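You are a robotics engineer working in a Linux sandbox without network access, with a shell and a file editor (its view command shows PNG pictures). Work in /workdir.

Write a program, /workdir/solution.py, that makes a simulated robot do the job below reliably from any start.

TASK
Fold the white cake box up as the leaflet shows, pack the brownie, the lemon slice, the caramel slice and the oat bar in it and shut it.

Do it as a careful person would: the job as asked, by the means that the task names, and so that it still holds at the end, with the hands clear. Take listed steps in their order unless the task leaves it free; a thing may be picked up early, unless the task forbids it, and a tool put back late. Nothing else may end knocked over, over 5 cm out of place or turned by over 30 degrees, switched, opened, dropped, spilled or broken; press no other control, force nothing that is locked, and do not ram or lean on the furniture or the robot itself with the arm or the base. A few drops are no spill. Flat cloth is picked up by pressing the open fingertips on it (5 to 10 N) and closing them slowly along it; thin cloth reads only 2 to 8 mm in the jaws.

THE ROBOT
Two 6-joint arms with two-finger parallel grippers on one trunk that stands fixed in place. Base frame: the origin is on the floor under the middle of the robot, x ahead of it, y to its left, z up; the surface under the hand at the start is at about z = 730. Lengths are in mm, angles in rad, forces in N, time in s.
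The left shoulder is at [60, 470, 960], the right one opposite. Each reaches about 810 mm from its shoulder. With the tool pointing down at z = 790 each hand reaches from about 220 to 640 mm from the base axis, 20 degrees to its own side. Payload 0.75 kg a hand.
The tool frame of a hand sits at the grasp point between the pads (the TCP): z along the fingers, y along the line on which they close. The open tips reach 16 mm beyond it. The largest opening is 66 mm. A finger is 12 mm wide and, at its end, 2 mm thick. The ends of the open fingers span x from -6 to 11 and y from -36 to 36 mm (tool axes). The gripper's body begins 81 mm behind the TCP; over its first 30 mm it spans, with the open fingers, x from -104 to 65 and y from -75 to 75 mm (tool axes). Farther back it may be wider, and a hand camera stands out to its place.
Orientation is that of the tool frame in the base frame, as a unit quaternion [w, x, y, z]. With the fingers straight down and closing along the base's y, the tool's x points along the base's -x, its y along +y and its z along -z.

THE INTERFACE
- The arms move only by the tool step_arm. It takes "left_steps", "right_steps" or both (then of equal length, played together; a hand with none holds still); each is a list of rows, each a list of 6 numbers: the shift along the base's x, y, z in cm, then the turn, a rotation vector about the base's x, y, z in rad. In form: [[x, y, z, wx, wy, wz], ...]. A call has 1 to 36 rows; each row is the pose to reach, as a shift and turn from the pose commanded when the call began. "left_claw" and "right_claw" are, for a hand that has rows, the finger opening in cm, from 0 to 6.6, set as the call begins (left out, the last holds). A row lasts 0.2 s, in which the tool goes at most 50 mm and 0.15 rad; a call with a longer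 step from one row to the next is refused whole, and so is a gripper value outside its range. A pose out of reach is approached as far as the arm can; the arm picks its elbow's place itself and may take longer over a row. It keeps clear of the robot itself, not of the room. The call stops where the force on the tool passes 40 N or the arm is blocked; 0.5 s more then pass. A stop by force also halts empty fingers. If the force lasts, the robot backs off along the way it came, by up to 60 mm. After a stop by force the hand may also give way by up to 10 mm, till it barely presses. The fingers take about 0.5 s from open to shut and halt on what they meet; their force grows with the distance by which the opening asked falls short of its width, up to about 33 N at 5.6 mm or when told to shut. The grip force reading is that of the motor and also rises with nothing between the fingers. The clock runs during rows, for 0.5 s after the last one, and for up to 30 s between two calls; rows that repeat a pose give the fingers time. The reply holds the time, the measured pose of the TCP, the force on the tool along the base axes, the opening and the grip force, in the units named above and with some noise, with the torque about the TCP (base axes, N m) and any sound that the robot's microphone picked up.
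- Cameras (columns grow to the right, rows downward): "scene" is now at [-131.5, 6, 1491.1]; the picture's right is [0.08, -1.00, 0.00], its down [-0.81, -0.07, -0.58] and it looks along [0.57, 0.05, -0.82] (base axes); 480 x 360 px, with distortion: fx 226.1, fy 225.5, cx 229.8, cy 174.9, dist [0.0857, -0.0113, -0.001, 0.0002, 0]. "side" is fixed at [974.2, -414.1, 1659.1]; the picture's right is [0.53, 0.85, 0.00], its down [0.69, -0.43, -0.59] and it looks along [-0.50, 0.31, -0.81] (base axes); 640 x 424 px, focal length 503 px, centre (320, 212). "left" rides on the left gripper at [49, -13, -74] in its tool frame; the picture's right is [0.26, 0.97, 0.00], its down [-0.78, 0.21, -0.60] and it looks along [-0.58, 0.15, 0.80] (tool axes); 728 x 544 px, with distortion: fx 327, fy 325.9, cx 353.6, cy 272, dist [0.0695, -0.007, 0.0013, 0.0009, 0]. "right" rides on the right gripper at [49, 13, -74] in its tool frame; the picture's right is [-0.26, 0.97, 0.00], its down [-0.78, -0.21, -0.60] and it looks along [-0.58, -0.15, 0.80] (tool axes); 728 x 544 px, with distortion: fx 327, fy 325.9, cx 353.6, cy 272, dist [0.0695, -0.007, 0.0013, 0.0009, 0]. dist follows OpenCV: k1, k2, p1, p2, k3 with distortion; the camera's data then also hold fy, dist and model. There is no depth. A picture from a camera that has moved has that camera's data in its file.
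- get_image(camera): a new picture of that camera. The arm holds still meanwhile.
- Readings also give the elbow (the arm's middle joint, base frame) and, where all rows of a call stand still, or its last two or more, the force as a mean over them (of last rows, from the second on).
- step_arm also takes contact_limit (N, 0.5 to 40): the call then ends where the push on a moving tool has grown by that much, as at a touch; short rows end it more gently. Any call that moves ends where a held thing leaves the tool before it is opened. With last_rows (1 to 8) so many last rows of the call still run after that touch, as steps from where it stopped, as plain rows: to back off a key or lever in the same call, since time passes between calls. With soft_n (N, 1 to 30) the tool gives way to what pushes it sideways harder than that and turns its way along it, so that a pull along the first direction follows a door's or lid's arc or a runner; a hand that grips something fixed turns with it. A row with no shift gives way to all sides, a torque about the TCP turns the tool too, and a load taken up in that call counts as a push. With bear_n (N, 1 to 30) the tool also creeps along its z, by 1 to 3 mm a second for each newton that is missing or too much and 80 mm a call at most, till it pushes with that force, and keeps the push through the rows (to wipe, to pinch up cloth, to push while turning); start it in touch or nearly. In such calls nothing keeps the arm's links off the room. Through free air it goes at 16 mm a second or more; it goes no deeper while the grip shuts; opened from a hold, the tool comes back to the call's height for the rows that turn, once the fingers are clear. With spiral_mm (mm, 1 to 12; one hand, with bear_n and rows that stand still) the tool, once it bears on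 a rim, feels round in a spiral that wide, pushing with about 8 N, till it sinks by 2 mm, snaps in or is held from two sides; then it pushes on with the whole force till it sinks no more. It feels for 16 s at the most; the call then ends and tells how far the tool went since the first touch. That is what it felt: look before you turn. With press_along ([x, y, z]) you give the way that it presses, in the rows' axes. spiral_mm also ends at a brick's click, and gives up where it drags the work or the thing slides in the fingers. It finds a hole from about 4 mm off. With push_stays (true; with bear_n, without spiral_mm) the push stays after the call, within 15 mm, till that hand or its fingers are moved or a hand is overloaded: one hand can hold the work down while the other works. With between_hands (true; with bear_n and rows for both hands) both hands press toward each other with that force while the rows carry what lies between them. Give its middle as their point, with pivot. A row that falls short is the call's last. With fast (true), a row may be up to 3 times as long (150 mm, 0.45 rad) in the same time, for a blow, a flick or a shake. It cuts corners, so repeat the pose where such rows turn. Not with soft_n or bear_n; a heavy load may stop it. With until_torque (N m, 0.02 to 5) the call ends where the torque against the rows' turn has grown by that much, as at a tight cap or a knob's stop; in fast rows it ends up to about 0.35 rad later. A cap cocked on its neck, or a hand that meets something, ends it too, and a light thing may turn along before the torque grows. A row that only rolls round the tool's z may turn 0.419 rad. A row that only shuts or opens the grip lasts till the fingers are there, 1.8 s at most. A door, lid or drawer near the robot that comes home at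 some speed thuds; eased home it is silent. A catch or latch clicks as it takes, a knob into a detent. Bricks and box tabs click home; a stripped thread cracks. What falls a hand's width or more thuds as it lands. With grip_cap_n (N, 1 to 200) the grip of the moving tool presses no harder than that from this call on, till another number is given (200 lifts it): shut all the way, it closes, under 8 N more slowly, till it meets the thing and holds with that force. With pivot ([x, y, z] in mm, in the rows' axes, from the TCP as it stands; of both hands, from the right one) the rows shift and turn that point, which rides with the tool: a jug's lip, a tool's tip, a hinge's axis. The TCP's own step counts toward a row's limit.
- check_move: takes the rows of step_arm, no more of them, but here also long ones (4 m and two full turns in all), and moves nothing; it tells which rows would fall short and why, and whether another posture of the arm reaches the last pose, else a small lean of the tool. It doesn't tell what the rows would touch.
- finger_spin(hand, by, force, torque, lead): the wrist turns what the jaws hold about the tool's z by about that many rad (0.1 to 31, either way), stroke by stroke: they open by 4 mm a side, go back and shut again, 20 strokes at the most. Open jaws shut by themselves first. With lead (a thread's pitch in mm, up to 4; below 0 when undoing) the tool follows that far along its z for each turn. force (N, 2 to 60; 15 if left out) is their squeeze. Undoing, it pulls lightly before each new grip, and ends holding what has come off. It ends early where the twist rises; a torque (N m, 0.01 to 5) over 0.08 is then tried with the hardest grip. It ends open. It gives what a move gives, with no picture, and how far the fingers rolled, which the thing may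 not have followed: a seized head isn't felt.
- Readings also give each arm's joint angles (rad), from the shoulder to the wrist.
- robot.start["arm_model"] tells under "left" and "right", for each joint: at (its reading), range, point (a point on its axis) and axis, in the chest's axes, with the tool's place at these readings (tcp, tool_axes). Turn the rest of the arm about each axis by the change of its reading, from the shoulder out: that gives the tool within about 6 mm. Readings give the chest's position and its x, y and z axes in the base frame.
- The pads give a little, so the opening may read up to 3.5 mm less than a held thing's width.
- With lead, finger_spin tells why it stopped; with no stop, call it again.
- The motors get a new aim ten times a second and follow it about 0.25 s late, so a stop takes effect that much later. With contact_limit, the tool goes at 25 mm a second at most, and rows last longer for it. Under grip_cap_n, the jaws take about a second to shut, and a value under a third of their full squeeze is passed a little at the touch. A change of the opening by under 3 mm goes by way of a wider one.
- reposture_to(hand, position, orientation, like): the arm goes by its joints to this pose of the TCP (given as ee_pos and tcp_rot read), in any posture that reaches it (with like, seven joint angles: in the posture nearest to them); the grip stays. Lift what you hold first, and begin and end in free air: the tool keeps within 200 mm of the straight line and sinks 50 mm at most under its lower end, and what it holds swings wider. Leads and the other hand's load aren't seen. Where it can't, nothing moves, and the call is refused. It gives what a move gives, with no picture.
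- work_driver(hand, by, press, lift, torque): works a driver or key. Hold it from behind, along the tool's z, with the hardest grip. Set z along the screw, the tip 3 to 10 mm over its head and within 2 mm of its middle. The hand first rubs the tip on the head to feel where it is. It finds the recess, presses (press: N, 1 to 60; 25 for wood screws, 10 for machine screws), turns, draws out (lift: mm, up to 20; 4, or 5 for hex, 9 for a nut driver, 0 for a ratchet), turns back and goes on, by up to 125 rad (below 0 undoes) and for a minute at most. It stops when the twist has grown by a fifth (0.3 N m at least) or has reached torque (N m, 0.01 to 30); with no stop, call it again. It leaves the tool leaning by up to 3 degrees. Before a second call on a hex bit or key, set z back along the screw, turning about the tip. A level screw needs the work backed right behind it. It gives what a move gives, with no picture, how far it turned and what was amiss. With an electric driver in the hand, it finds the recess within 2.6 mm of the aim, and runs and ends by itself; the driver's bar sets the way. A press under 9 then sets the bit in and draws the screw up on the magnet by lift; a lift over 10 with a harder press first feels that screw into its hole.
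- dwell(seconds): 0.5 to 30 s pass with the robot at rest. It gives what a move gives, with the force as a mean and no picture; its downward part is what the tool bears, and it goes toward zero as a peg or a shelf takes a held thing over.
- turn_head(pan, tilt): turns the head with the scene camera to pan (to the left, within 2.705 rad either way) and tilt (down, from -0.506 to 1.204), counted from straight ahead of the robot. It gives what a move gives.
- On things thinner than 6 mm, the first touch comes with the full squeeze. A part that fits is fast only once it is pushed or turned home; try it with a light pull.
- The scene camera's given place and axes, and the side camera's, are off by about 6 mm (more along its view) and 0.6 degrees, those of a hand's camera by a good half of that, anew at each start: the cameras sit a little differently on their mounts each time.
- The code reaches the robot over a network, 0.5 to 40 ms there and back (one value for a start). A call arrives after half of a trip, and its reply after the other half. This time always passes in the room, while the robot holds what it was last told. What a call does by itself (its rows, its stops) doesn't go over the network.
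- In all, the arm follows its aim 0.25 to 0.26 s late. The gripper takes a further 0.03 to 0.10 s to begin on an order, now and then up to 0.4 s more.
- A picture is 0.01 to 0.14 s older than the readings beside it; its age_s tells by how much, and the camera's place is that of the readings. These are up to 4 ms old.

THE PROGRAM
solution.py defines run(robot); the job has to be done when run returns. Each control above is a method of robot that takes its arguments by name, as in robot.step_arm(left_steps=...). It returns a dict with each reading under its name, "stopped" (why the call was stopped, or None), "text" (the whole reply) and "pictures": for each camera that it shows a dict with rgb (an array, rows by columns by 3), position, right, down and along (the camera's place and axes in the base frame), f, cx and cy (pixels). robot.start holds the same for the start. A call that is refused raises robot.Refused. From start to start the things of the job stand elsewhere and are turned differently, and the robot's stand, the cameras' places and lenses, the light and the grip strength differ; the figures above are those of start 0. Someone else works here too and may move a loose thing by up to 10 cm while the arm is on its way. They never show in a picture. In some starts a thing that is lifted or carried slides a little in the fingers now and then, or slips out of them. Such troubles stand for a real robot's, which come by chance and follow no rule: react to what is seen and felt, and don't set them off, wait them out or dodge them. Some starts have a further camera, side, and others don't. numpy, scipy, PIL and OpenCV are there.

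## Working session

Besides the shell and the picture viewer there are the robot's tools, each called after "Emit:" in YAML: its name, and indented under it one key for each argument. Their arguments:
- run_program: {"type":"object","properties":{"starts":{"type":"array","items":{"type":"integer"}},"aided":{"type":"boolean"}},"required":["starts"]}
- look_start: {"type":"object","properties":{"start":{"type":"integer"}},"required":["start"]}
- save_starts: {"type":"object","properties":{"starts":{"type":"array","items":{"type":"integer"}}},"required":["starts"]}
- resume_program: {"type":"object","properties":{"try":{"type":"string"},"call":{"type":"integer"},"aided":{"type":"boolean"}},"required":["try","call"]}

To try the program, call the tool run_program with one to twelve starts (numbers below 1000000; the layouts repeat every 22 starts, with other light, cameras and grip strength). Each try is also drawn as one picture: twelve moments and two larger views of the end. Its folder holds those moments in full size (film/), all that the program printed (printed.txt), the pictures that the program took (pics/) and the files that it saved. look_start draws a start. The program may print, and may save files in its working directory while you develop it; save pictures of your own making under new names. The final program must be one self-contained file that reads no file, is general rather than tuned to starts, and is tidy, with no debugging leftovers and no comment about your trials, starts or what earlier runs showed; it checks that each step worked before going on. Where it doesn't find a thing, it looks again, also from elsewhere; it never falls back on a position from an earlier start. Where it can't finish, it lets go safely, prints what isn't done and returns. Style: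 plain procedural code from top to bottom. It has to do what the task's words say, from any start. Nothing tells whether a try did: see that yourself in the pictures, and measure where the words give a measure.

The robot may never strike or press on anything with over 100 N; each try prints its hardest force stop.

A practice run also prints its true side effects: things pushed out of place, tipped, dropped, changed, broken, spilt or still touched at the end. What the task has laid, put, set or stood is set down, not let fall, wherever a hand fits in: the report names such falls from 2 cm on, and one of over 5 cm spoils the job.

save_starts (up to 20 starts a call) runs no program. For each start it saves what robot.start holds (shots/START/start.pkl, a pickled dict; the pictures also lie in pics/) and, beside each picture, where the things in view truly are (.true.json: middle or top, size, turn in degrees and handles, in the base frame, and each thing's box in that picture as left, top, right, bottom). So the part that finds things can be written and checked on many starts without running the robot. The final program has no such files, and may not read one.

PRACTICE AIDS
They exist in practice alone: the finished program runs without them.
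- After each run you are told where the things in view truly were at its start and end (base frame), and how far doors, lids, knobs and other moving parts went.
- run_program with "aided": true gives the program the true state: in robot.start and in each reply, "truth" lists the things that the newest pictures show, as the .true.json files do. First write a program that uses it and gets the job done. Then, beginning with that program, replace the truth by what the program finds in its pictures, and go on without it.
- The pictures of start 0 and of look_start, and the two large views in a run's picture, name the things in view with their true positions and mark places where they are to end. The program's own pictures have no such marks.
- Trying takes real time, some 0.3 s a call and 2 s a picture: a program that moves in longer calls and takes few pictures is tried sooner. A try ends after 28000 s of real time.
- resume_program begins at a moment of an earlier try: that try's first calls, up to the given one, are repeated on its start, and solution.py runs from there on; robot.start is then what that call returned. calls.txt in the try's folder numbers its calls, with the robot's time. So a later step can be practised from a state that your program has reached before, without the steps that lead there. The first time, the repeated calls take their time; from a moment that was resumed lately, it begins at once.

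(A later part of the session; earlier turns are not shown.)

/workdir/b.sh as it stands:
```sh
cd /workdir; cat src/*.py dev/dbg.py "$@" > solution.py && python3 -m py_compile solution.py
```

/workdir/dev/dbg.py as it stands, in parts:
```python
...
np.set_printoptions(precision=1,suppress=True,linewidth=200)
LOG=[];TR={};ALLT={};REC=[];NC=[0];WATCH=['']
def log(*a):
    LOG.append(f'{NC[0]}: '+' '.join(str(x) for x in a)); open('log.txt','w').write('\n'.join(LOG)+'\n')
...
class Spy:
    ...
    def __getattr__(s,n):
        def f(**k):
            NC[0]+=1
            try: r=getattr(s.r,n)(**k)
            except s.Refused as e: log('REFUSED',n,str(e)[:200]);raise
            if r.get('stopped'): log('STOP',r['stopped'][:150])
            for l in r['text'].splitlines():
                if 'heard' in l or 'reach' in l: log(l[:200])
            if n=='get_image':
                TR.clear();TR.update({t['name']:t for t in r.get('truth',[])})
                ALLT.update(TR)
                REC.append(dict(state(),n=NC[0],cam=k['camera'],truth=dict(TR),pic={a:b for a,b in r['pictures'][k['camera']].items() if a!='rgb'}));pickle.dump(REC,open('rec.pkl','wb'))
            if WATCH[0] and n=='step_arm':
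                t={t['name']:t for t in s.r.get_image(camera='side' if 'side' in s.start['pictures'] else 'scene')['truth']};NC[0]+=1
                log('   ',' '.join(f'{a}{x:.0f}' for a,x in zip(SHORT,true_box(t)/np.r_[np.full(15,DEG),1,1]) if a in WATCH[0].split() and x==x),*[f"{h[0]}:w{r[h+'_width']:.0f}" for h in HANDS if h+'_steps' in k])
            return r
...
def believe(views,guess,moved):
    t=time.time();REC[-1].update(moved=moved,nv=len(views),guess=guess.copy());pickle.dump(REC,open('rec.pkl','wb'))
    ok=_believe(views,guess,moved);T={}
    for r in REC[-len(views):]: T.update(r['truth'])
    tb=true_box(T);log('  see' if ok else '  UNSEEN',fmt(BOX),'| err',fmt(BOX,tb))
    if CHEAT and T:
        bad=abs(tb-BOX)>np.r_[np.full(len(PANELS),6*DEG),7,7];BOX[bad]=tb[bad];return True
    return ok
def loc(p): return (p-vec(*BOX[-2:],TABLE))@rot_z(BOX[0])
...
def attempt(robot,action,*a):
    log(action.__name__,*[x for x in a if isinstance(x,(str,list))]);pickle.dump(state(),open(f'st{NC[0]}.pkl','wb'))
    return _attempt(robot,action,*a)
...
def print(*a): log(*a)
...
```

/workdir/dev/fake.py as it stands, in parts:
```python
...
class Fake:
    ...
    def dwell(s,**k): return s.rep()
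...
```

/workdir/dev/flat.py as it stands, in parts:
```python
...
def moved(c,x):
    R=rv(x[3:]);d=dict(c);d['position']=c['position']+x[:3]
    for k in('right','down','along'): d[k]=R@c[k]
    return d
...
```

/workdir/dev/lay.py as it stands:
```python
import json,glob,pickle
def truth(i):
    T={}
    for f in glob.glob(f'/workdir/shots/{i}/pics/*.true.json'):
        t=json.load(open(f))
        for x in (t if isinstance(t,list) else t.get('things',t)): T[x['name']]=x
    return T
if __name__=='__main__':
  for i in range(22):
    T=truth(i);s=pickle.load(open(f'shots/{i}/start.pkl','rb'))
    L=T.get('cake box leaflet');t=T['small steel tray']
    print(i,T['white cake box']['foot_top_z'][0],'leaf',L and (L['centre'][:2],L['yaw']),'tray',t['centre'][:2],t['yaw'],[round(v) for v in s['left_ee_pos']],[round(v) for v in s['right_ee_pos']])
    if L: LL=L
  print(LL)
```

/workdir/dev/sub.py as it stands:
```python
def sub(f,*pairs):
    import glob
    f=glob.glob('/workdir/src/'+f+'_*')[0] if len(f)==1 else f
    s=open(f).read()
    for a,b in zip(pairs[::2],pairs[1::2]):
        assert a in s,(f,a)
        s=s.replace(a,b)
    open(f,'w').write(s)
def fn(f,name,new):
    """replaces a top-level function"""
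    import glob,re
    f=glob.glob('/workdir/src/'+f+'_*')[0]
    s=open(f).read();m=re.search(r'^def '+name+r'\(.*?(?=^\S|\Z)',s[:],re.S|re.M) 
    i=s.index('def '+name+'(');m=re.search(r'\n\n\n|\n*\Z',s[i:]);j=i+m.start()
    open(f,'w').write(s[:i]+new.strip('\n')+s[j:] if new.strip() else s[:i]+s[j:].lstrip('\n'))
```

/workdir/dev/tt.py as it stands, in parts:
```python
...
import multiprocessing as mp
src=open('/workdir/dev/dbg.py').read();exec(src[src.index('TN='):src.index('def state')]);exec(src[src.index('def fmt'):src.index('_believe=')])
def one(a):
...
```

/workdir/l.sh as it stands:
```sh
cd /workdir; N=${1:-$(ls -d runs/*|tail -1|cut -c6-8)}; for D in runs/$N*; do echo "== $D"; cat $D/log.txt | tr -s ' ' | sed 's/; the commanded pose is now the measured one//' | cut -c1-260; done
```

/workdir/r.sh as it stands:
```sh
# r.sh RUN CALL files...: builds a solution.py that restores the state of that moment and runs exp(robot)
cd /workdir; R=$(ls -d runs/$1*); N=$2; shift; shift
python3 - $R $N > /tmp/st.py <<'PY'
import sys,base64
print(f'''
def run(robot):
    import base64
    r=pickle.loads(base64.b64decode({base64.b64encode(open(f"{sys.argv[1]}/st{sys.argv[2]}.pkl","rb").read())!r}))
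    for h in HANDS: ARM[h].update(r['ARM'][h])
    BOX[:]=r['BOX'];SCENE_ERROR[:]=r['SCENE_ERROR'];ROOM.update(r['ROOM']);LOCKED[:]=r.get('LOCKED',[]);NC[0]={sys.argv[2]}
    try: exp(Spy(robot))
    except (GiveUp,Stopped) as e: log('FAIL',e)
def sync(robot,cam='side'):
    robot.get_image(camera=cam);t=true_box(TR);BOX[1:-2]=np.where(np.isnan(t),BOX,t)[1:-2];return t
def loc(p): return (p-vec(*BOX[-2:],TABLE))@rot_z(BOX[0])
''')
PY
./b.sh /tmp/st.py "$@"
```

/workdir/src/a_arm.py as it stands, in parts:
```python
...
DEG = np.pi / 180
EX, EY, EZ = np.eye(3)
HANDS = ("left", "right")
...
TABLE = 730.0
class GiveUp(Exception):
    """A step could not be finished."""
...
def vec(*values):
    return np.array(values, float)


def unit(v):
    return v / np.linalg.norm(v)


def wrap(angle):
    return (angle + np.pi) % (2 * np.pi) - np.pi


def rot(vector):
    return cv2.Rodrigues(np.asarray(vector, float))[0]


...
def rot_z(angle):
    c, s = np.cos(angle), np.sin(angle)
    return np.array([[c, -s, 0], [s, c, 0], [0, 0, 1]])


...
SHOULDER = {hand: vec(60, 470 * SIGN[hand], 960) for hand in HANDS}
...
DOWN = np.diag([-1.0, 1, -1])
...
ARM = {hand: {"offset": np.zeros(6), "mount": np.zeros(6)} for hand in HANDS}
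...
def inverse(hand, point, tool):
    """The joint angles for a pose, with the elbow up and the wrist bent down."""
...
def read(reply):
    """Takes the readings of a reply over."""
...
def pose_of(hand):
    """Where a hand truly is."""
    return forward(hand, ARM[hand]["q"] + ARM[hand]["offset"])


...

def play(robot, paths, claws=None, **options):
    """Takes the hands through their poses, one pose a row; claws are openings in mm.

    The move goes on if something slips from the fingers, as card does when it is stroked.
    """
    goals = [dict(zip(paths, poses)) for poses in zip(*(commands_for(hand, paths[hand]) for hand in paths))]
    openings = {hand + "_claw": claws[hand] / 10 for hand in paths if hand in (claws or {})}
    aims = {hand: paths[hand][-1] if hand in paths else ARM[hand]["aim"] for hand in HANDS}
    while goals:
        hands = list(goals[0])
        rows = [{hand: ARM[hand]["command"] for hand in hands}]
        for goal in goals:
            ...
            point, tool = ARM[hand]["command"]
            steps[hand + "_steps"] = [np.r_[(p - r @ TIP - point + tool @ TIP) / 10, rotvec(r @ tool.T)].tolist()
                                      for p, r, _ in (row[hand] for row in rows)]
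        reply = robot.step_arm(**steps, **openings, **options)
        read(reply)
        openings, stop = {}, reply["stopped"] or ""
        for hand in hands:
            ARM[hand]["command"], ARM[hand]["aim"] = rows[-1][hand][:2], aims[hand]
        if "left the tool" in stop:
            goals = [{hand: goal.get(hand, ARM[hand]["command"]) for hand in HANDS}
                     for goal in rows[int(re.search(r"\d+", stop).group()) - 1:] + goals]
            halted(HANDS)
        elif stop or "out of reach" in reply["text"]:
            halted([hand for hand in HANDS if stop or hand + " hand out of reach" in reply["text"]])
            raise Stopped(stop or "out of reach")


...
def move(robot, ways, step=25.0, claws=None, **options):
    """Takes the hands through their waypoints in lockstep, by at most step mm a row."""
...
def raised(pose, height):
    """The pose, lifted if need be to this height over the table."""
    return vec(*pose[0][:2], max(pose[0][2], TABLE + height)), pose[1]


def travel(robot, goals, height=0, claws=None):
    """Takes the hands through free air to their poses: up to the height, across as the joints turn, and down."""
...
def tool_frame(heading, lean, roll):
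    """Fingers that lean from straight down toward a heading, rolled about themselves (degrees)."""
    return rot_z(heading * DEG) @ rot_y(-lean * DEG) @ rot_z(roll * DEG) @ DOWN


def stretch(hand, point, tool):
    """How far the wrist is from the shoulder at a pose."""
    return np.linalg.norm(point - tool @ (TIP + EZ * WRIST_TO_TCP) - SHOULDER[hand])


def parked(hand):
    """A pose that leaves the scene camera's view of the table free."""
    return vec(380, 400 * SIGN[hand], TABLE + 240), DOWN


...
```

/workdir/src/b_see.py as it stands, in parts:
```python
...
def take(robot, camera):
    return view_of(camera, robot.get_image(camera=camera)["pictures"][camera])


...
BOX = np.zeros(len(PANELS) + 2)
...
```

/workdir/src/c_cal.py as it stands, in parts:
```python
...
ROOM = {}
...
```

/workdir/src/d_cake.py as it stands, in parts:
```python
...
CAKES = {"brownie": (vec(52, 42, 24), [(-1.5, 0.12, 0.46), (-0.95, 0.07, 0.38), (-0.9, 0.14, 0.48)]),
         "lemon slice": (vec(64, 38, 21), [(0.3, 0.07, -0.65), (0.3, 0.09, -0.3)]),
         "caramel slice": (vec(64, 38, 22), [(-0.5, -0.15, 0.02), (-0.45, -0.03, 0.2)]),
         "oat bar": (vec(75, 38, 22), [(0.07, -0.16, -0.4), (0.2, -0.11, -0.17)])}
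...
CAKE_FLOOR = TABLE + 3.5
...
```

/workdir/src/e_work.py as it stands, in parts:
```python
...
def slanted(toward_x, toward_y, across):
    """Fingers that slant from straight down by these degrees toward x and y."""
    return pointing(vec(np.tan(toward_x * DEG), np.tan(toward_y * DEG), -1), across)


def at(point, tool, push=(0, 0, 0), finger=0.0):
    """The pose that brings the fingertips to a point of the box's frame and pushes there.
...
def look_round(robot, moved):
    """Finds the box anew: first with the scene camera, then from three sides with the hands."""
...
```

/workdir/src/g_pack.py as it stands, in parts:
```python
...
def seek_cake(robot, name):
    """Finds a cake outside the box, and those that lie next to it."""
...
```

View /tmp/s.png

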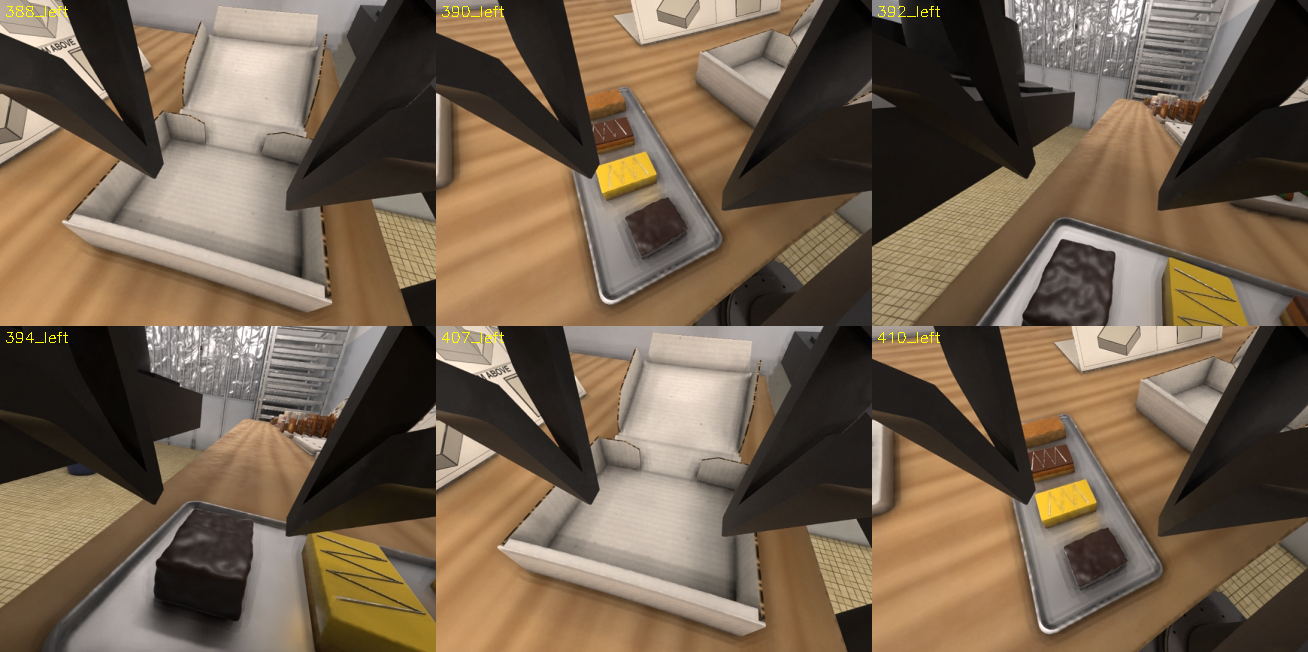

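```bash
cd /workdir && python3 - <<'E'
import sys;sys.path.insert(0,'dev')
from sub import *
sub('dev/dbg.py',"            if WATCH[0] and","""            if TRACE and n in('step_arm','dwell'):
                read(r);log('     ',*[f"{h[0]} {pose_of(h)[0]-(0,0,730)} w{r[h+'_width']:.1f} g{r[h+'_grip_force']:.1f} F{ARM[h]['force']}" for h in TRACE])
            if WATCH[0] and""","WATCH=['']","WATCH=[''];TRACE=[]")
E
cat > dev/x6.py <<'E'
def exp(robot):
    TRACE.append('left')
    attempt(robot, move_cake, 'brownie', *seek_cake(robot, 'brownie'))
    take(robot,'left')
E
./r.sh 089 339 dev/x6.py
```

```text
(no output)
```

Emit:
resume_program:
  try: "089_start123"
  call: 339
  aided: true

```text
start 123: the program ran to its end; ended at 921 s after 18 calls; force stops 0; side effects: brownie was let fall 2 cm into its place; picture: runs/090_start123/film.png
truly, at the start (base frame, mm): white cake box middle [426.0, -54.0, 731.0], turned -171.0 degrees; brownie middle [276.0, 260.0, 746.0], turned -93.0 degrees; white cake box inside top [426.0, -56.0, 733.0], turned -171.0 degrees; lemon slice middle [348.0, 259.0, 744.0], turned -98.0 degrees; caramel slice middle [420.0, 253.0, 745.0], turned -100.0 degrees; oat bar middle [491.0, 239.0, 745.0], turned -94.0 degrees; small steel tray middle [383.0, 252.0, 735.0], turned -96.0 degrees; chimney biscuit middle [468.0, 478.0, 766.0], turned -90.0 degrees; white cake box right front ear middle [282.0, 36.0, 731.0], turned to -0.0 degrees (shut 90.0, open 0.0); white cake box right side middle [300.0, -75.0, 731.0], turned to 0.0 degrees (shut 90.0, open 0.0); forked tree biscuit middle [516.0, 478.0, 776.0], turned -90.0 degrees; white cake box inner wall middle [398.0, 113.0, 731.0], turned to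 -0.0 degrees (shut 90.0, open 0.0); white cake box front wall middle [407.0, 57.0, 731.0], turned to -0.0 degrees (shut 90.0, open 0.0); forked tree biscuit middle [564.0, 478.0, 776.0], turned -90.0 degrees; white cake box wall top middle [402.0, 85.0, 731.0], turned to -0.0 degrees (shut 90.0, open 0.0); white cake box right back ear middle [319.0, -185.0, 731.0], turned to 0.0 degrees (shut 90.0, open 0.0)
truly, at the end (base frame, mm): white cake box middle [382.0, -35.0, 731.0], turned 180.0 degrees; brownie middle [275.0, 262.0, 746.0], turned -88.0 degrees; white cake box inside top [382.0, -37.0, 733.0], turned 180.0 degrees; lemon slice middle [348.0, 259.0, 744.0], turned -98.0 degrees; caramel slice middle [420.0, 253.0, 745.0], turned -100.0 degrees; oat bar middle [491.0, 239.0, 745.0], turned -94.0 degrees; white cake box lid flap middle [380.0, -318.0, 843.0], turned to 61.1 degrees (shut 90.0, open 0.0); chimney biscuit middle [468.0, 478.0, 766.0], turned -90.0 degrees; white cake box lid middle [381.0, -242.0, 788.0], turned to -2.1 degrees (shut 90.0, open 0.0); white cake box left lid wing middle [478.0, -238.0, 807.0], turned to 89.2 degrees (shut 90.0, open 0.0); white cake box right lid wing middle [284.0, -236.0, 807.0], turned to 90.9 degrees (shut 90.0, open 0.0); forked tree biscuit middle [516.0, 478.0, 776.0], turned -90.0 degrees; fence biscuit middle [468.0, 563.0, 760.0], turned -90.0 degrees; forked tree biscuit middle [564.0, 478.0, 776.0], turned -90.0 degrees; small steel tray middle [383.0, 252.0, 735.0], turned -96.0 degrees; snowman biscuit middle [516.0, 563.0, 775.0], turned -90.0 degrees
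truly, parts that move: white cake box right front ear turns from 90 (shut) to 0 (open) degrees: -0 at the start, -0 to -0 on the way, -0 at the end; white cake box right side turns from 90 (shut) to 0 (open) degrees: 0 at the start, 0 to 88.9 on the way, 88.8 at the end; white cake box inner wall turns from 90 (shut) to 0 (open) degrees: -0 at the start, -0 to 98.3 on the way, 98.3 at the end; white cake box front wall turns from 90 (shut) to 0 (open) degrees: -0 at the start, -0 to 90.5 on the way, 89.5 at the end; white cake box wall top turns from 90 (shut) to 0 (open) degrees: -0 at the start, -0 to 81.4 on the way, 80.8 at the end; white cake box right back ear turns from 90 (shut) to 0 (open) degrees: 0 at the start, 0 to 88.7 on the way, 85.4 at the end; white cake box left back ear turns from 90 (shut) to 0 (open) degrees: 85.2 at the start, 85.1 to 87.2 on the way, 87.2 at the end; white cake box back wall turns from 90 (shut) to 0 (open) degrees: 0 at the start, -0.4 to 26.5 on the way, 26.5 at the end
```

```bash
cd /workdir; ./l.sh | cut -c1-200 | head -90
```

```text
== runs/090_start123
340: l [257.3 267.6 129. ] w65.6 g0.1 F[ 3.4 -4.8 -0.8]
341: move_cake brownie
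342: l [272.7 260.9 83.5] w65.6 g0.1 F[-2.7 5.9 1.8]
344: l [276.1 259.6 41.1] w65.6 g0.0 F[-3.5 5.3 2.2]
346: l [276.5 259.7 9.2] w57.8 g0.0 F[-3.3 4. 2.9]
347: l [276.5 258.6 9.4] w38.3 g5.1 F[-1.4 1.9 0.4]
348: l [274.8 260.3 44.2] w34.2 g6.3 F[ 2.1 -2.7 -4.2]
349: l [275.5 259.5 45.6] w66.1 g0.1 F[ 0.5 -0.3 -3.5]
350: l [276. 233.4 100.1] w66.1 g0.0 F[ 0.4 1.2 -4.4]
351: l [380.9 401. 238.7] w66.1 g0.1 F[ 6.5 -1.9 1.4]
352: l [380.8 401.1 238.7] w66.1 g0.0 F[ 6.4 -0.8 0.9]
353: l [380.1 399.9 239.9] w66.1 g0.0 F[-0.8 0.2 -2.5]
354: l [380.3 399.9 240. ] w66.1 g0.1 F[ 0.6 0. -3.5]
```

```bash
cd /workdir && cat > dev/x6.py <<'E'
def exp(robot):
    for name,caps in (('brownie',(2,3,4,6,8)),('lemon slice',(2,3,4,6,8)),('caramel slice',(3,5,8,12)),('oat bar',(4,8,12,16))):
        TRACE.clear()
        pose,others=seek_cake(robot,name)
        tool=rot_z(wrap(2*pose[2]+np.pi)/2-np.pi/2)@tool_frame(0,10,0)
        p=vec(*pose[:2],CAKE_FLOOR+4)
        travel(robot,{'left':(p+40*EZ,tool)},60,{'left':56})
        move(robot,{'left':[(p,tool)]*2},8)
        TRACE.append('left');log(name,pose,TR.get(name))
        for c in caps:
            log('cap',c)
            move(robot,{'left':[(p,tool)]*10},claws={'left':0},grip_cap_n=c);robot.dwell(seconds=4)
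        take(robot,'left')
        move(robot,{'left':[(p,tool)]*4+[(p+60*EZ,tool)]},claws={'left':56})
    travel(robot,{'left':parked('left')})
E
./r.sh 089 339 dev/x6.py
```

```text
(no output)
```

Emit:
resume_program:
  try: "089_start123"
  call: 339
  aided: true

```text
start 123: the program ran to its end; ended at 1073 s after 61 calls; force stops 0; side effects: caramel slice broken; picture: runs/091_start123/film.png
truly, at the start (base frame, mm): white cake box middle [426.0, -54.0, 731.0], turned -171.0 degrees; brownie middle [276.0, 260.0, 746.0], turned -93.0 degrees; white cake box inside top [426.0, -56.0, 733.0], turned -171.0 degrees; lemon slice middle [348.0, 259.0, 744.0], turned -98.0 degrees; caramel slice middle [420.0, 253.0, 745.0], turned -100.0 degrees; oat bar middle [491.0, 239.0, 745.0], turned -94.0 degrees; small steel tray middle [383.0, 252.0, 735.0], turned -96.0 degrees; chimney biscuit middle [468.0, 478.0, 766.0], turned -90.0 degrees; white cake box right front ear middle [282.0, 36.0, 731.0], turned to -0.0 degrees (shut 90.0, open 0.0); white cake box right side middle [300.0, -75.0, 731.0], turned to 0.0 degrees (shut 90.0, open 0.0); forked tree biscuit middle [516.0, 478.0, 776.0], turned -90.0 degrees; white cake box inner wall middle [398.0, 113.0, 731.0], turned to -0.0 degrees (shut 90.0, open 0.0); white cake box front wall middle [407.0, 57.0, 731.0], turned to -0.0 degrees (shut 90.0, open 0.0); forked tree biscuit middle [564.0, 478.0, 776.0], turned -90.0 degrees; white cake box wall top middle [402.0, 85.0, 731.0], turned to -0.0 degrees (shut 90.0, open 0.0); white cake box right back ear middle [319.0, -185.0, 731.0], turned to 0.0 degrees (shut 90.0, open 0.0)
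truly, at the end (base frame, mm): white cake box middle [382.0, -35.0, 731.0], turned 180.0 degrees; brownie middle [273.0, 259.0, 746.0], turned -93.0 degrees; white cake box inside top [382.0, -37.0, 733.0], turned 180.0 degrees; lemon slice middle [347.0, 260.0, 744.0], turned -97.0 degrees; caramel slice middle [420.0, 254.0, 745.0], turned -100.0 degrees; oat bar middle [487.0, 238.0, 745.0], turned -94.0 degrees; white cake box lid flap middle [380.0, -318.0, 843.0], turned to 61.1 degrees (shut 90.0, open 0.0); chimney biscuit middle [468.0, 478.0, 766.0], turned -90.0 degrees; white cake box lid middle [381.0, -242.0, 788.0], turned to -2.1 degrees (shut 90.0, open 0.0); white cake box left lid wing middle [478.0, -238.0, 807.0], turned to 89.2 degrees (shut 90.0, open 0.0); white cake box right lid wing middle [284.0, -236.0, 807.0], turned to 90.9 degrees (shut 90.0, open 0.0); forked tree biscuit middle [516.0, 478.0, 776.0], turned -90.0 degrees; fence biscuit middle [468.0, 563.0, 760.0], turned -90.0 degrees; forked tree biscuit middle [564.0, 478.0, 776.0], turned -90.0 degrees; small steel tray middle [383.0, 252.0, 735.0], turned -96.0 degrees; snowman biscuit middle [516.0, 563.0, 775.0], turned -90.0 degrees
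truly, parts that move: white cake box right front ear turns from 90 (shut) to 0 (open) degrees: -0 at the start, -0 to -0 on the way, -0 at the end; white cake box right side turns from 90 (shut) to 0 (open) degrees: 0 at the start, 0 to 88.8 on the way, 88.8 at the end; white cake box inner wall turns from 90 (shut) to 0 (open) degrees: -0 at the start, -0 to 98.3 on the way, 98.3 at the end; white cake box front wall turns from 90 (shut) to 0 (open) degrees: -0 at the start, -0 to 89.5 on the way, 89.5 at the end; white cake box wall top turns from 90 (shut) to 0 (open) degrees: -0 at the start, -0 to 80.8 on the way, 80.8 at the end; white cake box right back ear turns from 90 (shut) to 0 (open) degrees: 0 at the start, 0 to 0 on the way, 0 at the end; white cake box lid flap turns from 90 (shut) to 0 (open) degrees: 61.1 at the start, 61.1 to 61.1 on the way, 61.1 at the end; white cake box lid turns from 90 (shut) to 0 (open) degrees: -2.1 at the start, -2.1 to -2.1 on the way, -2.1 at the end
```

```bash
cd /workdir; ./l.sh | cut -c1-200 | head -90
```

```text
== runs/091_start123
343: brownie [273.7 261.7 1.5] {'name': 'brownie', 'centre': [276.0, 260.0, 746.0], 'size': [52.0, 42.0, 24.0], 'yaw': -93.0, 'tilt': 0, 'foot_top_z': [734.0, 758.0]}
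343: cap 2
344: l [274.4 260.5 7.7] w34.4 g6.1 F[-0.4 0.7 0.9]
345: l [274.6 261.1 7.5] w35.7 g3.7 F[0. 0.9 0. ]
345: cap 3
346: l [274.1 262.1 7.4] w35.8 g3.7 F[ 4. -3.5 -0.1]
347: l [273.7 262.5 7.4] w35.8 g4.0 F[ 3.1 -2. 0.1]
347: cap 4
348: l [273.5 261.3 8. ] w35.7 g3.4 F[-4. 0.6 2.6]
349: l [274.2 260.7 8.2] w35.7 g3.5 F[-3.2 1.4 1.2]
349: cap 6
350: l [273.7 260.9 7.7] w34.8 g4.5 F[-3.2 2.1 2.8]
351: l [274.2 260.6 7.7] w34.8 g4.1 F[-2.3 1.9 1.8]
351: cap 8
352: l [273.9 261.8 7.3] w33.9 g6.4 F[ 5. -3.2 -0.6]
353: l [273.4 262.3 7.3] w33.9 g6.3 F[ 4.1 -2.7 -0.9]
355: l [276.1 261.7 67.4] w55.7 g0.0 F[-0.2 1.7 -4.1]
359: lemon slice [347. 258.3 1.4] {'name': 'lemon slice', 'centre': [348.0, 259.0, 744.0], 'size': [64.0, 38.0, 21.0], 'yaw': -98.0, 'tilt': 0, 'foot_top_z': [734.0, 755.0]}
359: cap 2
360: l [347.8 257.5 7.6] w33.4 g1.3 F[-2.4 0.7 1.4]
361: l [348.7 257.4 7.7] w33.1 g2.4 F[-2.4 1.3 0.5]
361: cap 3
362: l [346.8 258.5 7.1] w33.3 g3.1 F[ 3.9 -1.8 -1.8]
363: l [346.3 258.7 7. ] w33.3 g2.6 F[ 4.7 -2.2 -1.5]
363: cap 4
364: l [347.6 258.6 7.9] w33.3 g2.2 F[-3.5 2.6 0.9]
365: l [348.2 258.1 8.2] w33.3 g2.3 F[-2.8 1.9 0.2]
365: cap 6
366: l [348.3 257.1 7.7] w31.5 g5.0 F[ 0.2 -0.8 2.4]
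367: l [347.9 257.5 7.3] w31.5 g4.8 F[0.4 0.4 3.7]
367: cap 8
368: l [347.2 258.6 7.1] w29.6 g7.1 F[ 3.8 -2.9 -0.5]
369: l [346.8 259. 7.1] w29.6 g6.5 F[ 2. -1.3 -0.4]
371: l [349.2 258.2 68.5] w56.3 g0.1 F[-0.3 0.2 -4. ]
375: caramel slice [419.3 252.9 1.4] {'name': 'caramel slice', 'centre': [420.0, 254.0, 745.0], 'size': [64.0, 38.0, 22.0], 'yaw': -100.0, 'tilt': 0, 'foot_top_z': [734.0, 756.0]}
375: cap 3
376: l [419.7 251.8 7.6] w32.3 g8.4 F[-1.9 1.6 1.5]
377: l [420.4 251.1 7.9] w32.8 g3.8 F[ 0.2 -0.2 0.1]
377: cap 5
378: l [419.3 251.7 7.4] w32.9 g3.4 F[ 5.1 -2.9 0.5]
379: l [418.9 252.2 7.4] w32.9 g3.6 F[ 3.6 -2.9 -0.8]
379: cap 8
380: l [419.2 253. 7.7] w30.7 g6.1 F[-5.1 2.7 0.9]
381: l [420. 252.9 7.7] w30.7 g6.6 F[-3.5 2.3 1.8]
381: cap 12
382: l [419.2 253.4 7.1] w26.7 g9.8 F[ 3.7 -1.7 2.9]
383: l [419.6 253.3 7.1] w26.2 g10.3 F[ 3.1 -2. 1.7]
385: l [418. 253.6 66. ] w56.6 g0.2 F[-0.7 0.4 -3.5]
389: oat bar [486.9 236.9 1.5] {'name': 'oat bar', 'centre': [490.0, 239.0, 745.0], 'size': [75.0, 38.0, 22.0], 'yaw': -94.0, 'tilt': 0, 'foot_top_z': [734.0, 756.0]}
389: cap 4
390: l [487. 237.4 7.3] w36.8 g4.8 F[-6.4 3.3 2.1]
391: l [487.4 237. 7.3] w36.8 g4.7 F[-5.1 2.7 2.3]
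391: cap 8
392: l [487.3 237.1 7.3] w36.2 g5.8 F[ 7.6 -3.8 -4.4]
393: l [486.9 237.4 7.7] w36.2 g6.7 F[ 5.9 -2.3 -4.3]
393: cap 12
394: l [486.6 237.5 7.9] w35.5 g10.2 F[ 2.4 -1.6 -2.6]
395: l [486.9 237.4 8.4] w35.5 g11.1 F[ 1.9 0.2 -2. ]
395: cap 16
396: l [486.7 236.5 7.4] w35.4 g13.4 F[-5.5 1.9 2.4]
397: l [487.2 236.4 7.4] w35.4 g13.1 F[-4.4 1.1 2.7]
399: l [486.4 237. 67.5] w55.9 g0.1 F[-0.8 2.1 -4.6]
400: l [380.1 401. 240. ] w55.9 g0.0 F[ 7.5 -1.6 1.1]
```

```bash
cd /workdir && python3 - <<'E'
import sys;sys.path.insert(0,'dev')
from lib import *
for i in range(22):
    T=truth(i);o=[]
    for n in CAKES:
        c=np.array(T[n]['centre']);d=(c-SHOULDER['left'])[:2];rel=(T[n]['yaw']-np.arctan2(d[1],d[0])/DEG+90)%180-90
        o.append(f"{n[:3]} ({c[0]:.0f},{c[1]:.0f}) d{np.linalg.norm(d):.0f} a{rel:.0f}"+('' if np.allclose(T[n]['size'],CAKES[n][0]) else str(T[n]['size'])))
    print(i,' | '.join(o))
E
```

```text
0 bro (427,280) d413 a-72 | lem (499,271) d482 a-80 | car (569,258) d551 a-83 | oat (638,237) d623 a-78
1 bro (588,304) d553 a-58 | lem (519,283) d496 a-58 | car (448,266) d438 a-54 | oat (377,258) d381 a-42
2 bro (284,217) d338 a-58 | lem (354,201) d398 a-69 | car (423,180) d465 a-74 | oat (489,151) d535 a-70
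3 bro (730,280) d696 a-75 | lem (657,278) d627 a-78 | car (585,281) d558 a-78 | oat (514,293) d487 a-71
4 bro (649,217) d641 a-68 | lem (577,215) d576 a-70 | car (505,218) d511 a-68 | oat (433,231) d443 a-59
5 bro (521,229) d520 a88 | lem (457,262) d448 a83 | car (395,299) d376 a80 | oat (338,344) d305 a83
6 bro (424,247) d427 a-46 | lem (494,266) d480 a-57 | car (564,280) d539 a-63 | oat (636,285) d605 a-60
7 bro (562,240) d552 a-49 | lem (494,217) d502 a-49 | car (424,198) d454 a-44 | oat (352,189) d405 a-31
8 bro (534,229) d532 a-55 | lem (463,215) d477 a-55 | car (391,206) d423 a-50 | oat (319,206) d370 a-37
9 bro (322,229) d356 a-29 | lem (389,255) d393 a-44 | car (458,275) d443 a-53 | oat (529,288) d503 a-52
10 bro (299,357) d264 a42 | lem (323,289) d319 a47 | car (342,219) d378 a52 | oat (353,148) d435 a64
11 bro (530,255) d517 a-70 | lem (457,259) d450 a-72 | car (386,267) d384 a-70 | oat (316,285) d316 a-60
12 bro (475,212) d489 a-75 | lem (405,230) d420 a-77 | car (337,254) d351 a-76 | oat (272,285) d281 a-67
13 bro (276,260) d301 a-49 | lem (348,259) d357 a-62 | car (420,253) d420 a-69 | oat (491,239) d489 a-66
14 bro (503,244) d497 a-46 | lem (435,220) d451 a-44 | car (366,200) d408 a-39 | oat (294,190) d365 a-24
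15 bro (269,283) d280 a-53 | lem (341,281) d339 a-66 | car (413,273) d404 a-73 | oat (483,257) d474 a-69
16 bro (683,221) d671 a-62 | lem (611,210) d609 a-64 | car (540,204) d549 a-62 | oat (467,206) d485 a-52
17 bro (571,222) d568 a-34 | lem (510,183) d534 a-32 | car (447,148) d503 a-27 | oat (380,122) d473 a-14
18 bro (382,136) d464 a-46 | lem (454,137) d516 a-57 | car (526,133) d575 a-63 | oat (597,120) d641 a-60
19 bro (345,219) d380 a-48 | lem (418,222) d436 a-59 | car (490,221) d497 a-66 | oat (561,211) d564 a-63
20 bro (426,234) d435 a-50 | lem (497,246) d491 a-61 | car (569,253) d553 a-67 | oat (641,250) d621 a-63
21 bro (419,217) d439 a-34 | lem (486,246) d481 a-46 | car (554,270) d533 a-54 | oat (624,285) d594 a-52
```

```bash
cd /workdir && cp src/g_pack.py dev/g_old.py && cat > src/g_pack.py <<'E'
# ---------------------------------------------------------------- packing

# The cakes are soft: the jaws close by no more than this on them.
SQUEEZE = 7.5
REACH = 574


def obstacles(cakes):
    """The walls and these cakes as blocks: the foot's middle, the turn, and half length, half width and height."""
    walls = [((0, 83), (104, 6, 54)), ((-101.6, 0), (2, 88, 53)), ((101.6, 0), (2, 88, 53)),
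             ((-72, -84), (30, 2, 51)), ((72, -84), (30, 2, 51))]
    return ([(at((*spot, 0), DOWN)[0], BOX[0], size) for spot, size in walls]
            + [(vec(*pose[:2], CAKE_FLOOR), pose[2], CAKES[name][0] / (2, 2, 1)) for name, pose in cakes.items()])


def clearance(points, blocks):
    return min((abs((points - foot) @ rot_z(turn)) - size).max(axis=1).min() for foot, turn, size in blocks)


def hand_outline(point, tool, opening):
    """Points on the outside of the fingers and the camera."""
    fingers = [(x * (6 + 0.22 * up), y * (opening / 2 + 2 + 0.35 * up), -up)
               for x in (1, -1) for y in (1, -1) for up in range(0, 61, 10)]
    return point + np.array(fingers + [(x, y, -77) for x in (40, 62) for y in (-40, 0, 40)]) @ tool.T


def grasp_pose(spot, heading, lean, tilt=0.0):
    """The left hand round a cake, leaning along it and tilted across it (degrees)."""
    tool = rot_z(heading) @ rot(EX * tilt * DEG) @ tool_frame(0, lean, 0)
    return vec(*spot[:2], CAKE_FLOOR + 11 + 15 * abs(tool[2, 1])) + 7 * tool[:, 2], tool


def choose_place(name, heading, lean, width, packed):
    """The cost and the spot of the best of six places in the box for a cake that is held so."""
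    size = CAKES[name][0]
    length = size[0] + size[1] - width
    rim = np.array([(x * width, y * length, 5) for x in (-0.5, 0, 0.5) for y in (-0.5, -0.2, 0.2, 0.5)])
    choices = []
    for x, y in itertools.product((-50, 4, 56), (65 - length / 2, length / 2 - 74)):
        spot = at((x, y, 0), DOWN)[0]
        pose = grasp_pose(spot, heading, lean)
        points = np.r_[hand_outline(*pose, width + 7), spot + rim @ rot_z(-BOX[0])]
        choices.append((3 * max(stretch("left", *pose) - REACH, 0) - 8 * min(clearance(points, obstacles(packed)), 6), *spot))
    return min(choices)[0], min(choices)[1:]


def choose_grasp(name, pose, others, packed):
    """How to hold a cake (heading, lean, tilt), the width that is gripped, the room round it, and where it goes."""
    blocks, choices = obstacles(others), []
    for across, lean in itertools.product((0, 1), range(0, 36, 3)):
        width = CAKES[name][0][1 - across]
        if width > 56:
            continue
        place_cost, spot = choose_place(name, BOX[0] - np.pi / 2, lean, width, packed)
        for heading, tilt in itertools.product(pose[2] + (across + vec(0, 2)) * np.pi / 2, range(-16, 17, 2)):
            point, tool = grasp_pose(pose, heading, lean, tilt)
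            q = inverse("left", point, tool)
            if 0.3 < q[4] < 2.1 and abs(q[5]) < 2.6:
                room = min(clearance(hand_outline(point, tool, width), blocks), 12)
                cost = (place_cost + 3 * max(stretch("left", point, tool) - REACH, 0) + abs(tilt) + 0.4 * lean + 8 * across
                        + 5 * abs(q[5]) - 5 * room + max(250 - (point - 150 * tool[:, 2])[0], 0))
                choices.append((cost, (heading, lean, tilt), width, room, spot))
    return min(choices)[1:]


def view_from_above(robot, spot, height):
    """A steep view of a spot of the table from the left hand's camera."""
    away = vec(*spot[:2], 0) - SHOULDER["left"] * vec(1, 1, 0)
    point = vec(*spot[:2], TABLE + height) - unit(away) * max(np.linalg.norm(away) - 530, 15)
    travel(robot, {"left": (point, tool_frame(np.arctan2(away[1], away[0]) / DEG, 0, 0))}, 110, {"left": 66})
    return take(robot, "left")


def seek_cake(robot, name):
    """Finds a cake, and those that lie next to it."""
    middle = ROOM["tray"].mean(axis=0)
    spot = ROOM.get(name, middle)
    for radius, height in ((190, 130), (190, 180), (320, 130), (320, 200), (0, 150)):
        view = view_from_above(robot, spot, height)
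        pose = find_cake(view, name, spot, 110, 0.75)
        if pose is not None:
            others = {other: find_cake(view, other, pose, 90, 0.6) for other in CAKES if other != name}
            return pose, {other: seen for other, seen in others.items() if seen is not None}
        travel(robot, {"left": parked("left")})
        spot = find_cake(take(robot, "scene"), name, middle, radius, 0.4)
        spot = middle if spot is None else spot
    raise GiveUp("the " + name + " is not to be seen")


def carrying_way(start, end, heading, lean, tilt):
    """The poses that take a cake from one spot to another: low, but over the other cakes and the walls."""
    bearings = [np.arctan2(spot[1] - SHOULDER["left"][1], spot[0] - SHOULDER["left"][0]) for spot in (start, end)]
    headings = bearings + wrap(vec(heading, BOX[0] - np.pi / 2) - bearings)
    way = []
    for x, y, turn, slant in np.linspace((*start[:2], headings[0], tilt), (*end[:2], headings[1], 0), 16):
        point, tool = grasp_pose((x, y), turn, lean, slant)
        outside = (abs(vec(x - BOX[-2], y - BOX[-1], 0) @ rot_z(BOX[0])) - (104, 88, 0)).max()
        way.append((point + EZ * np.interp(outside, (55, 85), (60, 33)), tool))
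    return way


def move_cake(robot, name, pose, others, packed):
    """Picks a cake up with the left hand and sets it down in the box, unless it is found to have been moved."""
    for back, radius in (((10, 0, -80), 14), ((0, 0, -40), 5)):
        grasp, width, room, spot = choose_grasp(name, pose, others, packed)
        point, tool = grasp_pose(pose, *grasp)
        travel(robot, {"left": (point + tool @ back, tool)}, claws={"left": 66})
        pose = find_cake(take(robot, "left"), name, pose, radius, 0.7)
        if pose is None:
            return
        ROOM[name] = pose
    if room < 2:
        raise GiveUp("there is no room for the fingers round the " + name)
    point, tool = grasp_pose(pose, *grasp)
    move(robot, {"left": [(point - 34 * tool[:, 2], tool)] * 2 + [(point, tool)] * 2}, 8,
         {"left": min(66, width + 1.5 * max(room, 5))})
    move(robot, {"left": [(point, tool)] * 4}, claws={"left": width + 1}, grip_cap_n=5)
    move(robot, {"left": [(point, tool)] * 6}, claws={"left": width - SQUEEZE})
    goal = grasp_pose(spot, BOX[0] - np.pi / 2, grasp[1])
    goal = vec(*goal[0][:2], point[2] - 0.5), goal[1]
    move(robot, {"left": carrying_way(pose, spot, *grasp)}, 25, carrying=True)
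    move(robot, {"left": [goal] * 3}, 10, carrying=True)
    move(robot, {"left": [goal] * 4}, claws={"left": width + 7}, grip_cap_n=200)
    move(robot, {"left": [raised(goal, 90)]}, 12)


def cakes_in_box(robot):
    """Looks into the box; gives the poses of the cakes that lie in it."""
    for _ in range(2):
        travel(robot, {"left": at((-20, 60, 130), slanted(3, -6, EX))}, 110, {"left": 66})
        view = take(robot, "left")
        if believe([view], BOX, {}):
            break
        look_round(robot, {})
    poses = {name: find_cake(view, name, BOX[-2:], 100, 0.55) for name in CAKES}
    return {name: pose for name, pose in poses.items() if pose is not None and overhang(name, pose) < 25}


def overhang(name, pose):
    """How far a cake reaches out of the part of the box's floor that the wings and the flap leave free."""
    middle = vec(*(pose[:2] - BOX[-2:]), 0) @ rot_z(BOX[0]) + 6 * EY
    return (abs(middle) + abs(rot_z(pose[2] - BOX[0])) @ CAKES[name][0] / 2 - (93, 78, 99)).max()


def pack(robot):
    """Packs the cakes, the farthest first, until a look into the box shows all four."""
    travel(robot, {hand: parked(hand) for hand in HANDS}, 130)
    scene = take(robot, "scene")
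    for name in CAKES:
        pose = find_cake(scene, name, ROOM["tray"].mean(axis=0), 190, 0.4)
        ROOM[name] = ROOM["tray"].mean(axis=0) if pose is None else pose
    for _ in range(14):
        inside = cakes_in_box(robot)
        missing = [name for name in CAKES if name not in inside or overhang(name, inside[name]) > 0]
        if not missing:
            return
        ROOM.update(inside)
        name = max(missing, key=lambda key: np.linalg.norm(ROOM[key][:2] - SHOULDER["left"][:2]) + 1000 * (key in inside))
        inside.pop(name, None)
        attempt(robot, move_cake, name, *seek_cake(robot, name), inside)
    raise GiveUp("not packed: " + ", ".join(missing))


E
python3 - <<'E'
import sys;sys.path.insert(0,'dev')
from sub import *
sub('a','def play(robot, paths, claws=None, **options):','def play(robot, paths, claws=None, carrying=False, **options):',
'The move goes on if something slips from the fingers, as card does when it is stroked.','Unless carrying, the move goes on if something slips from the fingers, as card does when it is stroked.',
'if "left the tool" in stop:','if "left the tool" in stop and not carrying:')
open('dev/dbg.py','a').write('''_find_cake=find_cake
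def find_cake(view,name,near,radius,enough):
    p=_find_cake(view,name,near,radius,enough);t=TR.get(name)
    if t and radius!=90:
        d=np.linalg.norm(vec(*t['centre'][:2])-near[:2])
        if p is None and d<radius: log('  MISSED',name,t['centre'],t['tilt'],radius)
        if p is not None:
            e=np.r_[p[:2]-t['centre'][:2],(p[2]/DEG-t['yaw']+90)%180-90]
            if abs(e).max()>(25 if view['camera']=='scene' else 4.5): log('  cake err',name,e,radius)
    return p
_cg=choose_grasp
def choose_grasp(*a):
    r=_cg(*a)
    if TRACE: log('  grasp',r[0][0]/DEG,r[0][1:],r[1],round(r[2],1),loc(vec(*r[3])))
    return r
''')
E
cat > dev/x6.py <<'E'
def exp(robot):
    TRACE.append('left')
    pack(robot)
    TRACE.clear();WATCH[0]='B L Fl Wn Wf x y'
    attempt(robot,lower_lid)
    robot.dwell(seconds=10)
    WATCH[0]=''
    look_round(robot, {"back": (10, 100), "lid": (0, 100)})
E
./r.sh 089 339 dev/x6.py
```

```text
(no output)
```

Emit:
resume_program:
  try: "089_start123"
  call: 339
  aided: true

```text
start 123: the program ran to its end; ended at 1146 s after 142 calls; force stops 0; side effects: none; picture: runs/092_start123/film.png
truly, at the start (base frame, mm): white cake box middle [426.0, -54.0, 731.0], turned -171.0 degrees; brownie middle [276.0, 260.0, 746.0], turned -93.0 degrees; white cake box inside top [426.0, -56.0, 733.0], turned -171.0 degrees; lemon slice middle [348.0, 259.0, 744.0], turned -98.0 degrees; caramel slice middle [420.0, 253.0, 745.0], turned -100.0 degrees; oat bar middle [491.0, 239.0, 745.0], turned -94.0 degrees; small steel tray middle [383.0, 252.0, 735.0], turned -96.0 degrees; chimney biscuit middle [468.0, 478.0, 766.0], turned -90.0 degrees; white cake box right front ear middle [282.0, 36.0,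 731.0], turned to -0.0 degrees (shut 90.0, open 0.0); white cake box right side middle [300.0, -75.0, 731.0], turned to 0.0 degrees (shut 90.0, open 0.0); forked tree biscuit middle [516.0, 478.0, 776.0], turned -90.0 degrees; white cake box inner wall middle [398.0, 113.0, 731.0], turned to -0.0 degrees (shut 90.0, open 0.0); white cake box front wall middle [407.0, 57.0, 731.0], turned to -0.0 degrees (shut 90.0, open 0.0); forked tree biscuit middle [564.0, 478.0, 776.0], turned -90.0 degrees; white cake box wall top middle [402.0, 85.0, 731.0], turned to -0.0 degrees (shut 90.0, open 0.0); white cake box right back ear middle [319.0, -185.0, 731.0], turned to 0.0 degrees (shut 90.0, open 0.0)
truly, at the end (base frame, mm): white cake box middle [382.0, -35.0, 731.0], turned 180.0 degrees; brownie middle [276.0, 260.0, 746.0], turned -93.0 degrees; white cake box inside top [382.0, -37.0, 733.0], turned 180.0 degrees; lemon slice middle [348.0, 259.0, 744.0], turned -98.0 degrees; caramel slice middle [420.0, 253.0, 745.0], turned -100.0 degrees; oat bar middle [491.0, 239.0, 745.0], turned -94.0 degrees; small steel tray middle [383.0, 252.0, 735.0], turned -96.0 degrees; white cake box lid flap middle [380.0, -318.0, 843.0], turned to 61.1 degrees (shut 90.0, open 0.0); white cake box wall top middle [383.0, 48.0, 783.0], turned to 80.8 degrees (shut 90.0, open 0.0); white cake box front wall middle [383.0, 51.0, 757.0], turned to 89.5 degrees (shut 90.0, open 0.0); white cake box lid middle [381.0, -242.0, 788.0], turned to -2.1 degrees (shut 90.0, open 0.0); white cake box left lid wing middle [478.0, -238.0, 807.0], turned to 89.2 degrees (shut 90.0, open 0.0); white cake box inner wall middle [383.0, 44.0, 759.0], turned to 98.3 degrees (shut 90.0, open 0.0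); white cake box right lid wing middle [284.0, -236.0, 807.0], turned to 90.9 degrees (shut 90.0, open 0.0); white cake box right side middle [280.0, -35.0, 757.0], turned to 88.8 degrees (shut 90.0, open 0.0); white cake box back wall middle [381.0, -145.0, 743.0], turned to 26.5 degrees (shut 90.0, open 0.0)
truly, parts that move: white cake box right front ear turns from 90 (shut) to 0 (open) degrees: -0 at the start, -0 to 89.6 on the way, 89.6 at the end; white cake box right side turns from 90 (shut) to 0 (open) degrees: 0 at the start, 0 to 88.8 on the way, 88.8 at the end; white cake box inner wall turns from 90 (shut) to 0 (open) degrees: -0 at the start, -0 to 98.3 on the way, 98.3 at the end; white cake box front wall turns from 90 (shut) to 0 (open) degrees: -0 at the start, -0 to 89.5 on the way, 89.5 at the end; white cake box wall top turns from 90 (shut) to 0 (open) degrees: -0 at the start, -0 to 80.8 on the way, 80.8 at the end; white cake box right back ear turns from 90 (shut) to 0 (open) degrees: 0 at the start, 0 to 85.4 on the way, 85.4 at the end; white cake box lid flap turns from 90 (shut) to 0 (open) degrees: 61.1 at the start, 61.1 to 61.1 on the way, 61.1 at the end; white cake box lid turns from 90 (shut) to 0 (open) degrees: -2.1 at the start, -2.1 to -2.1 on the way, -2.1 at the end
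```

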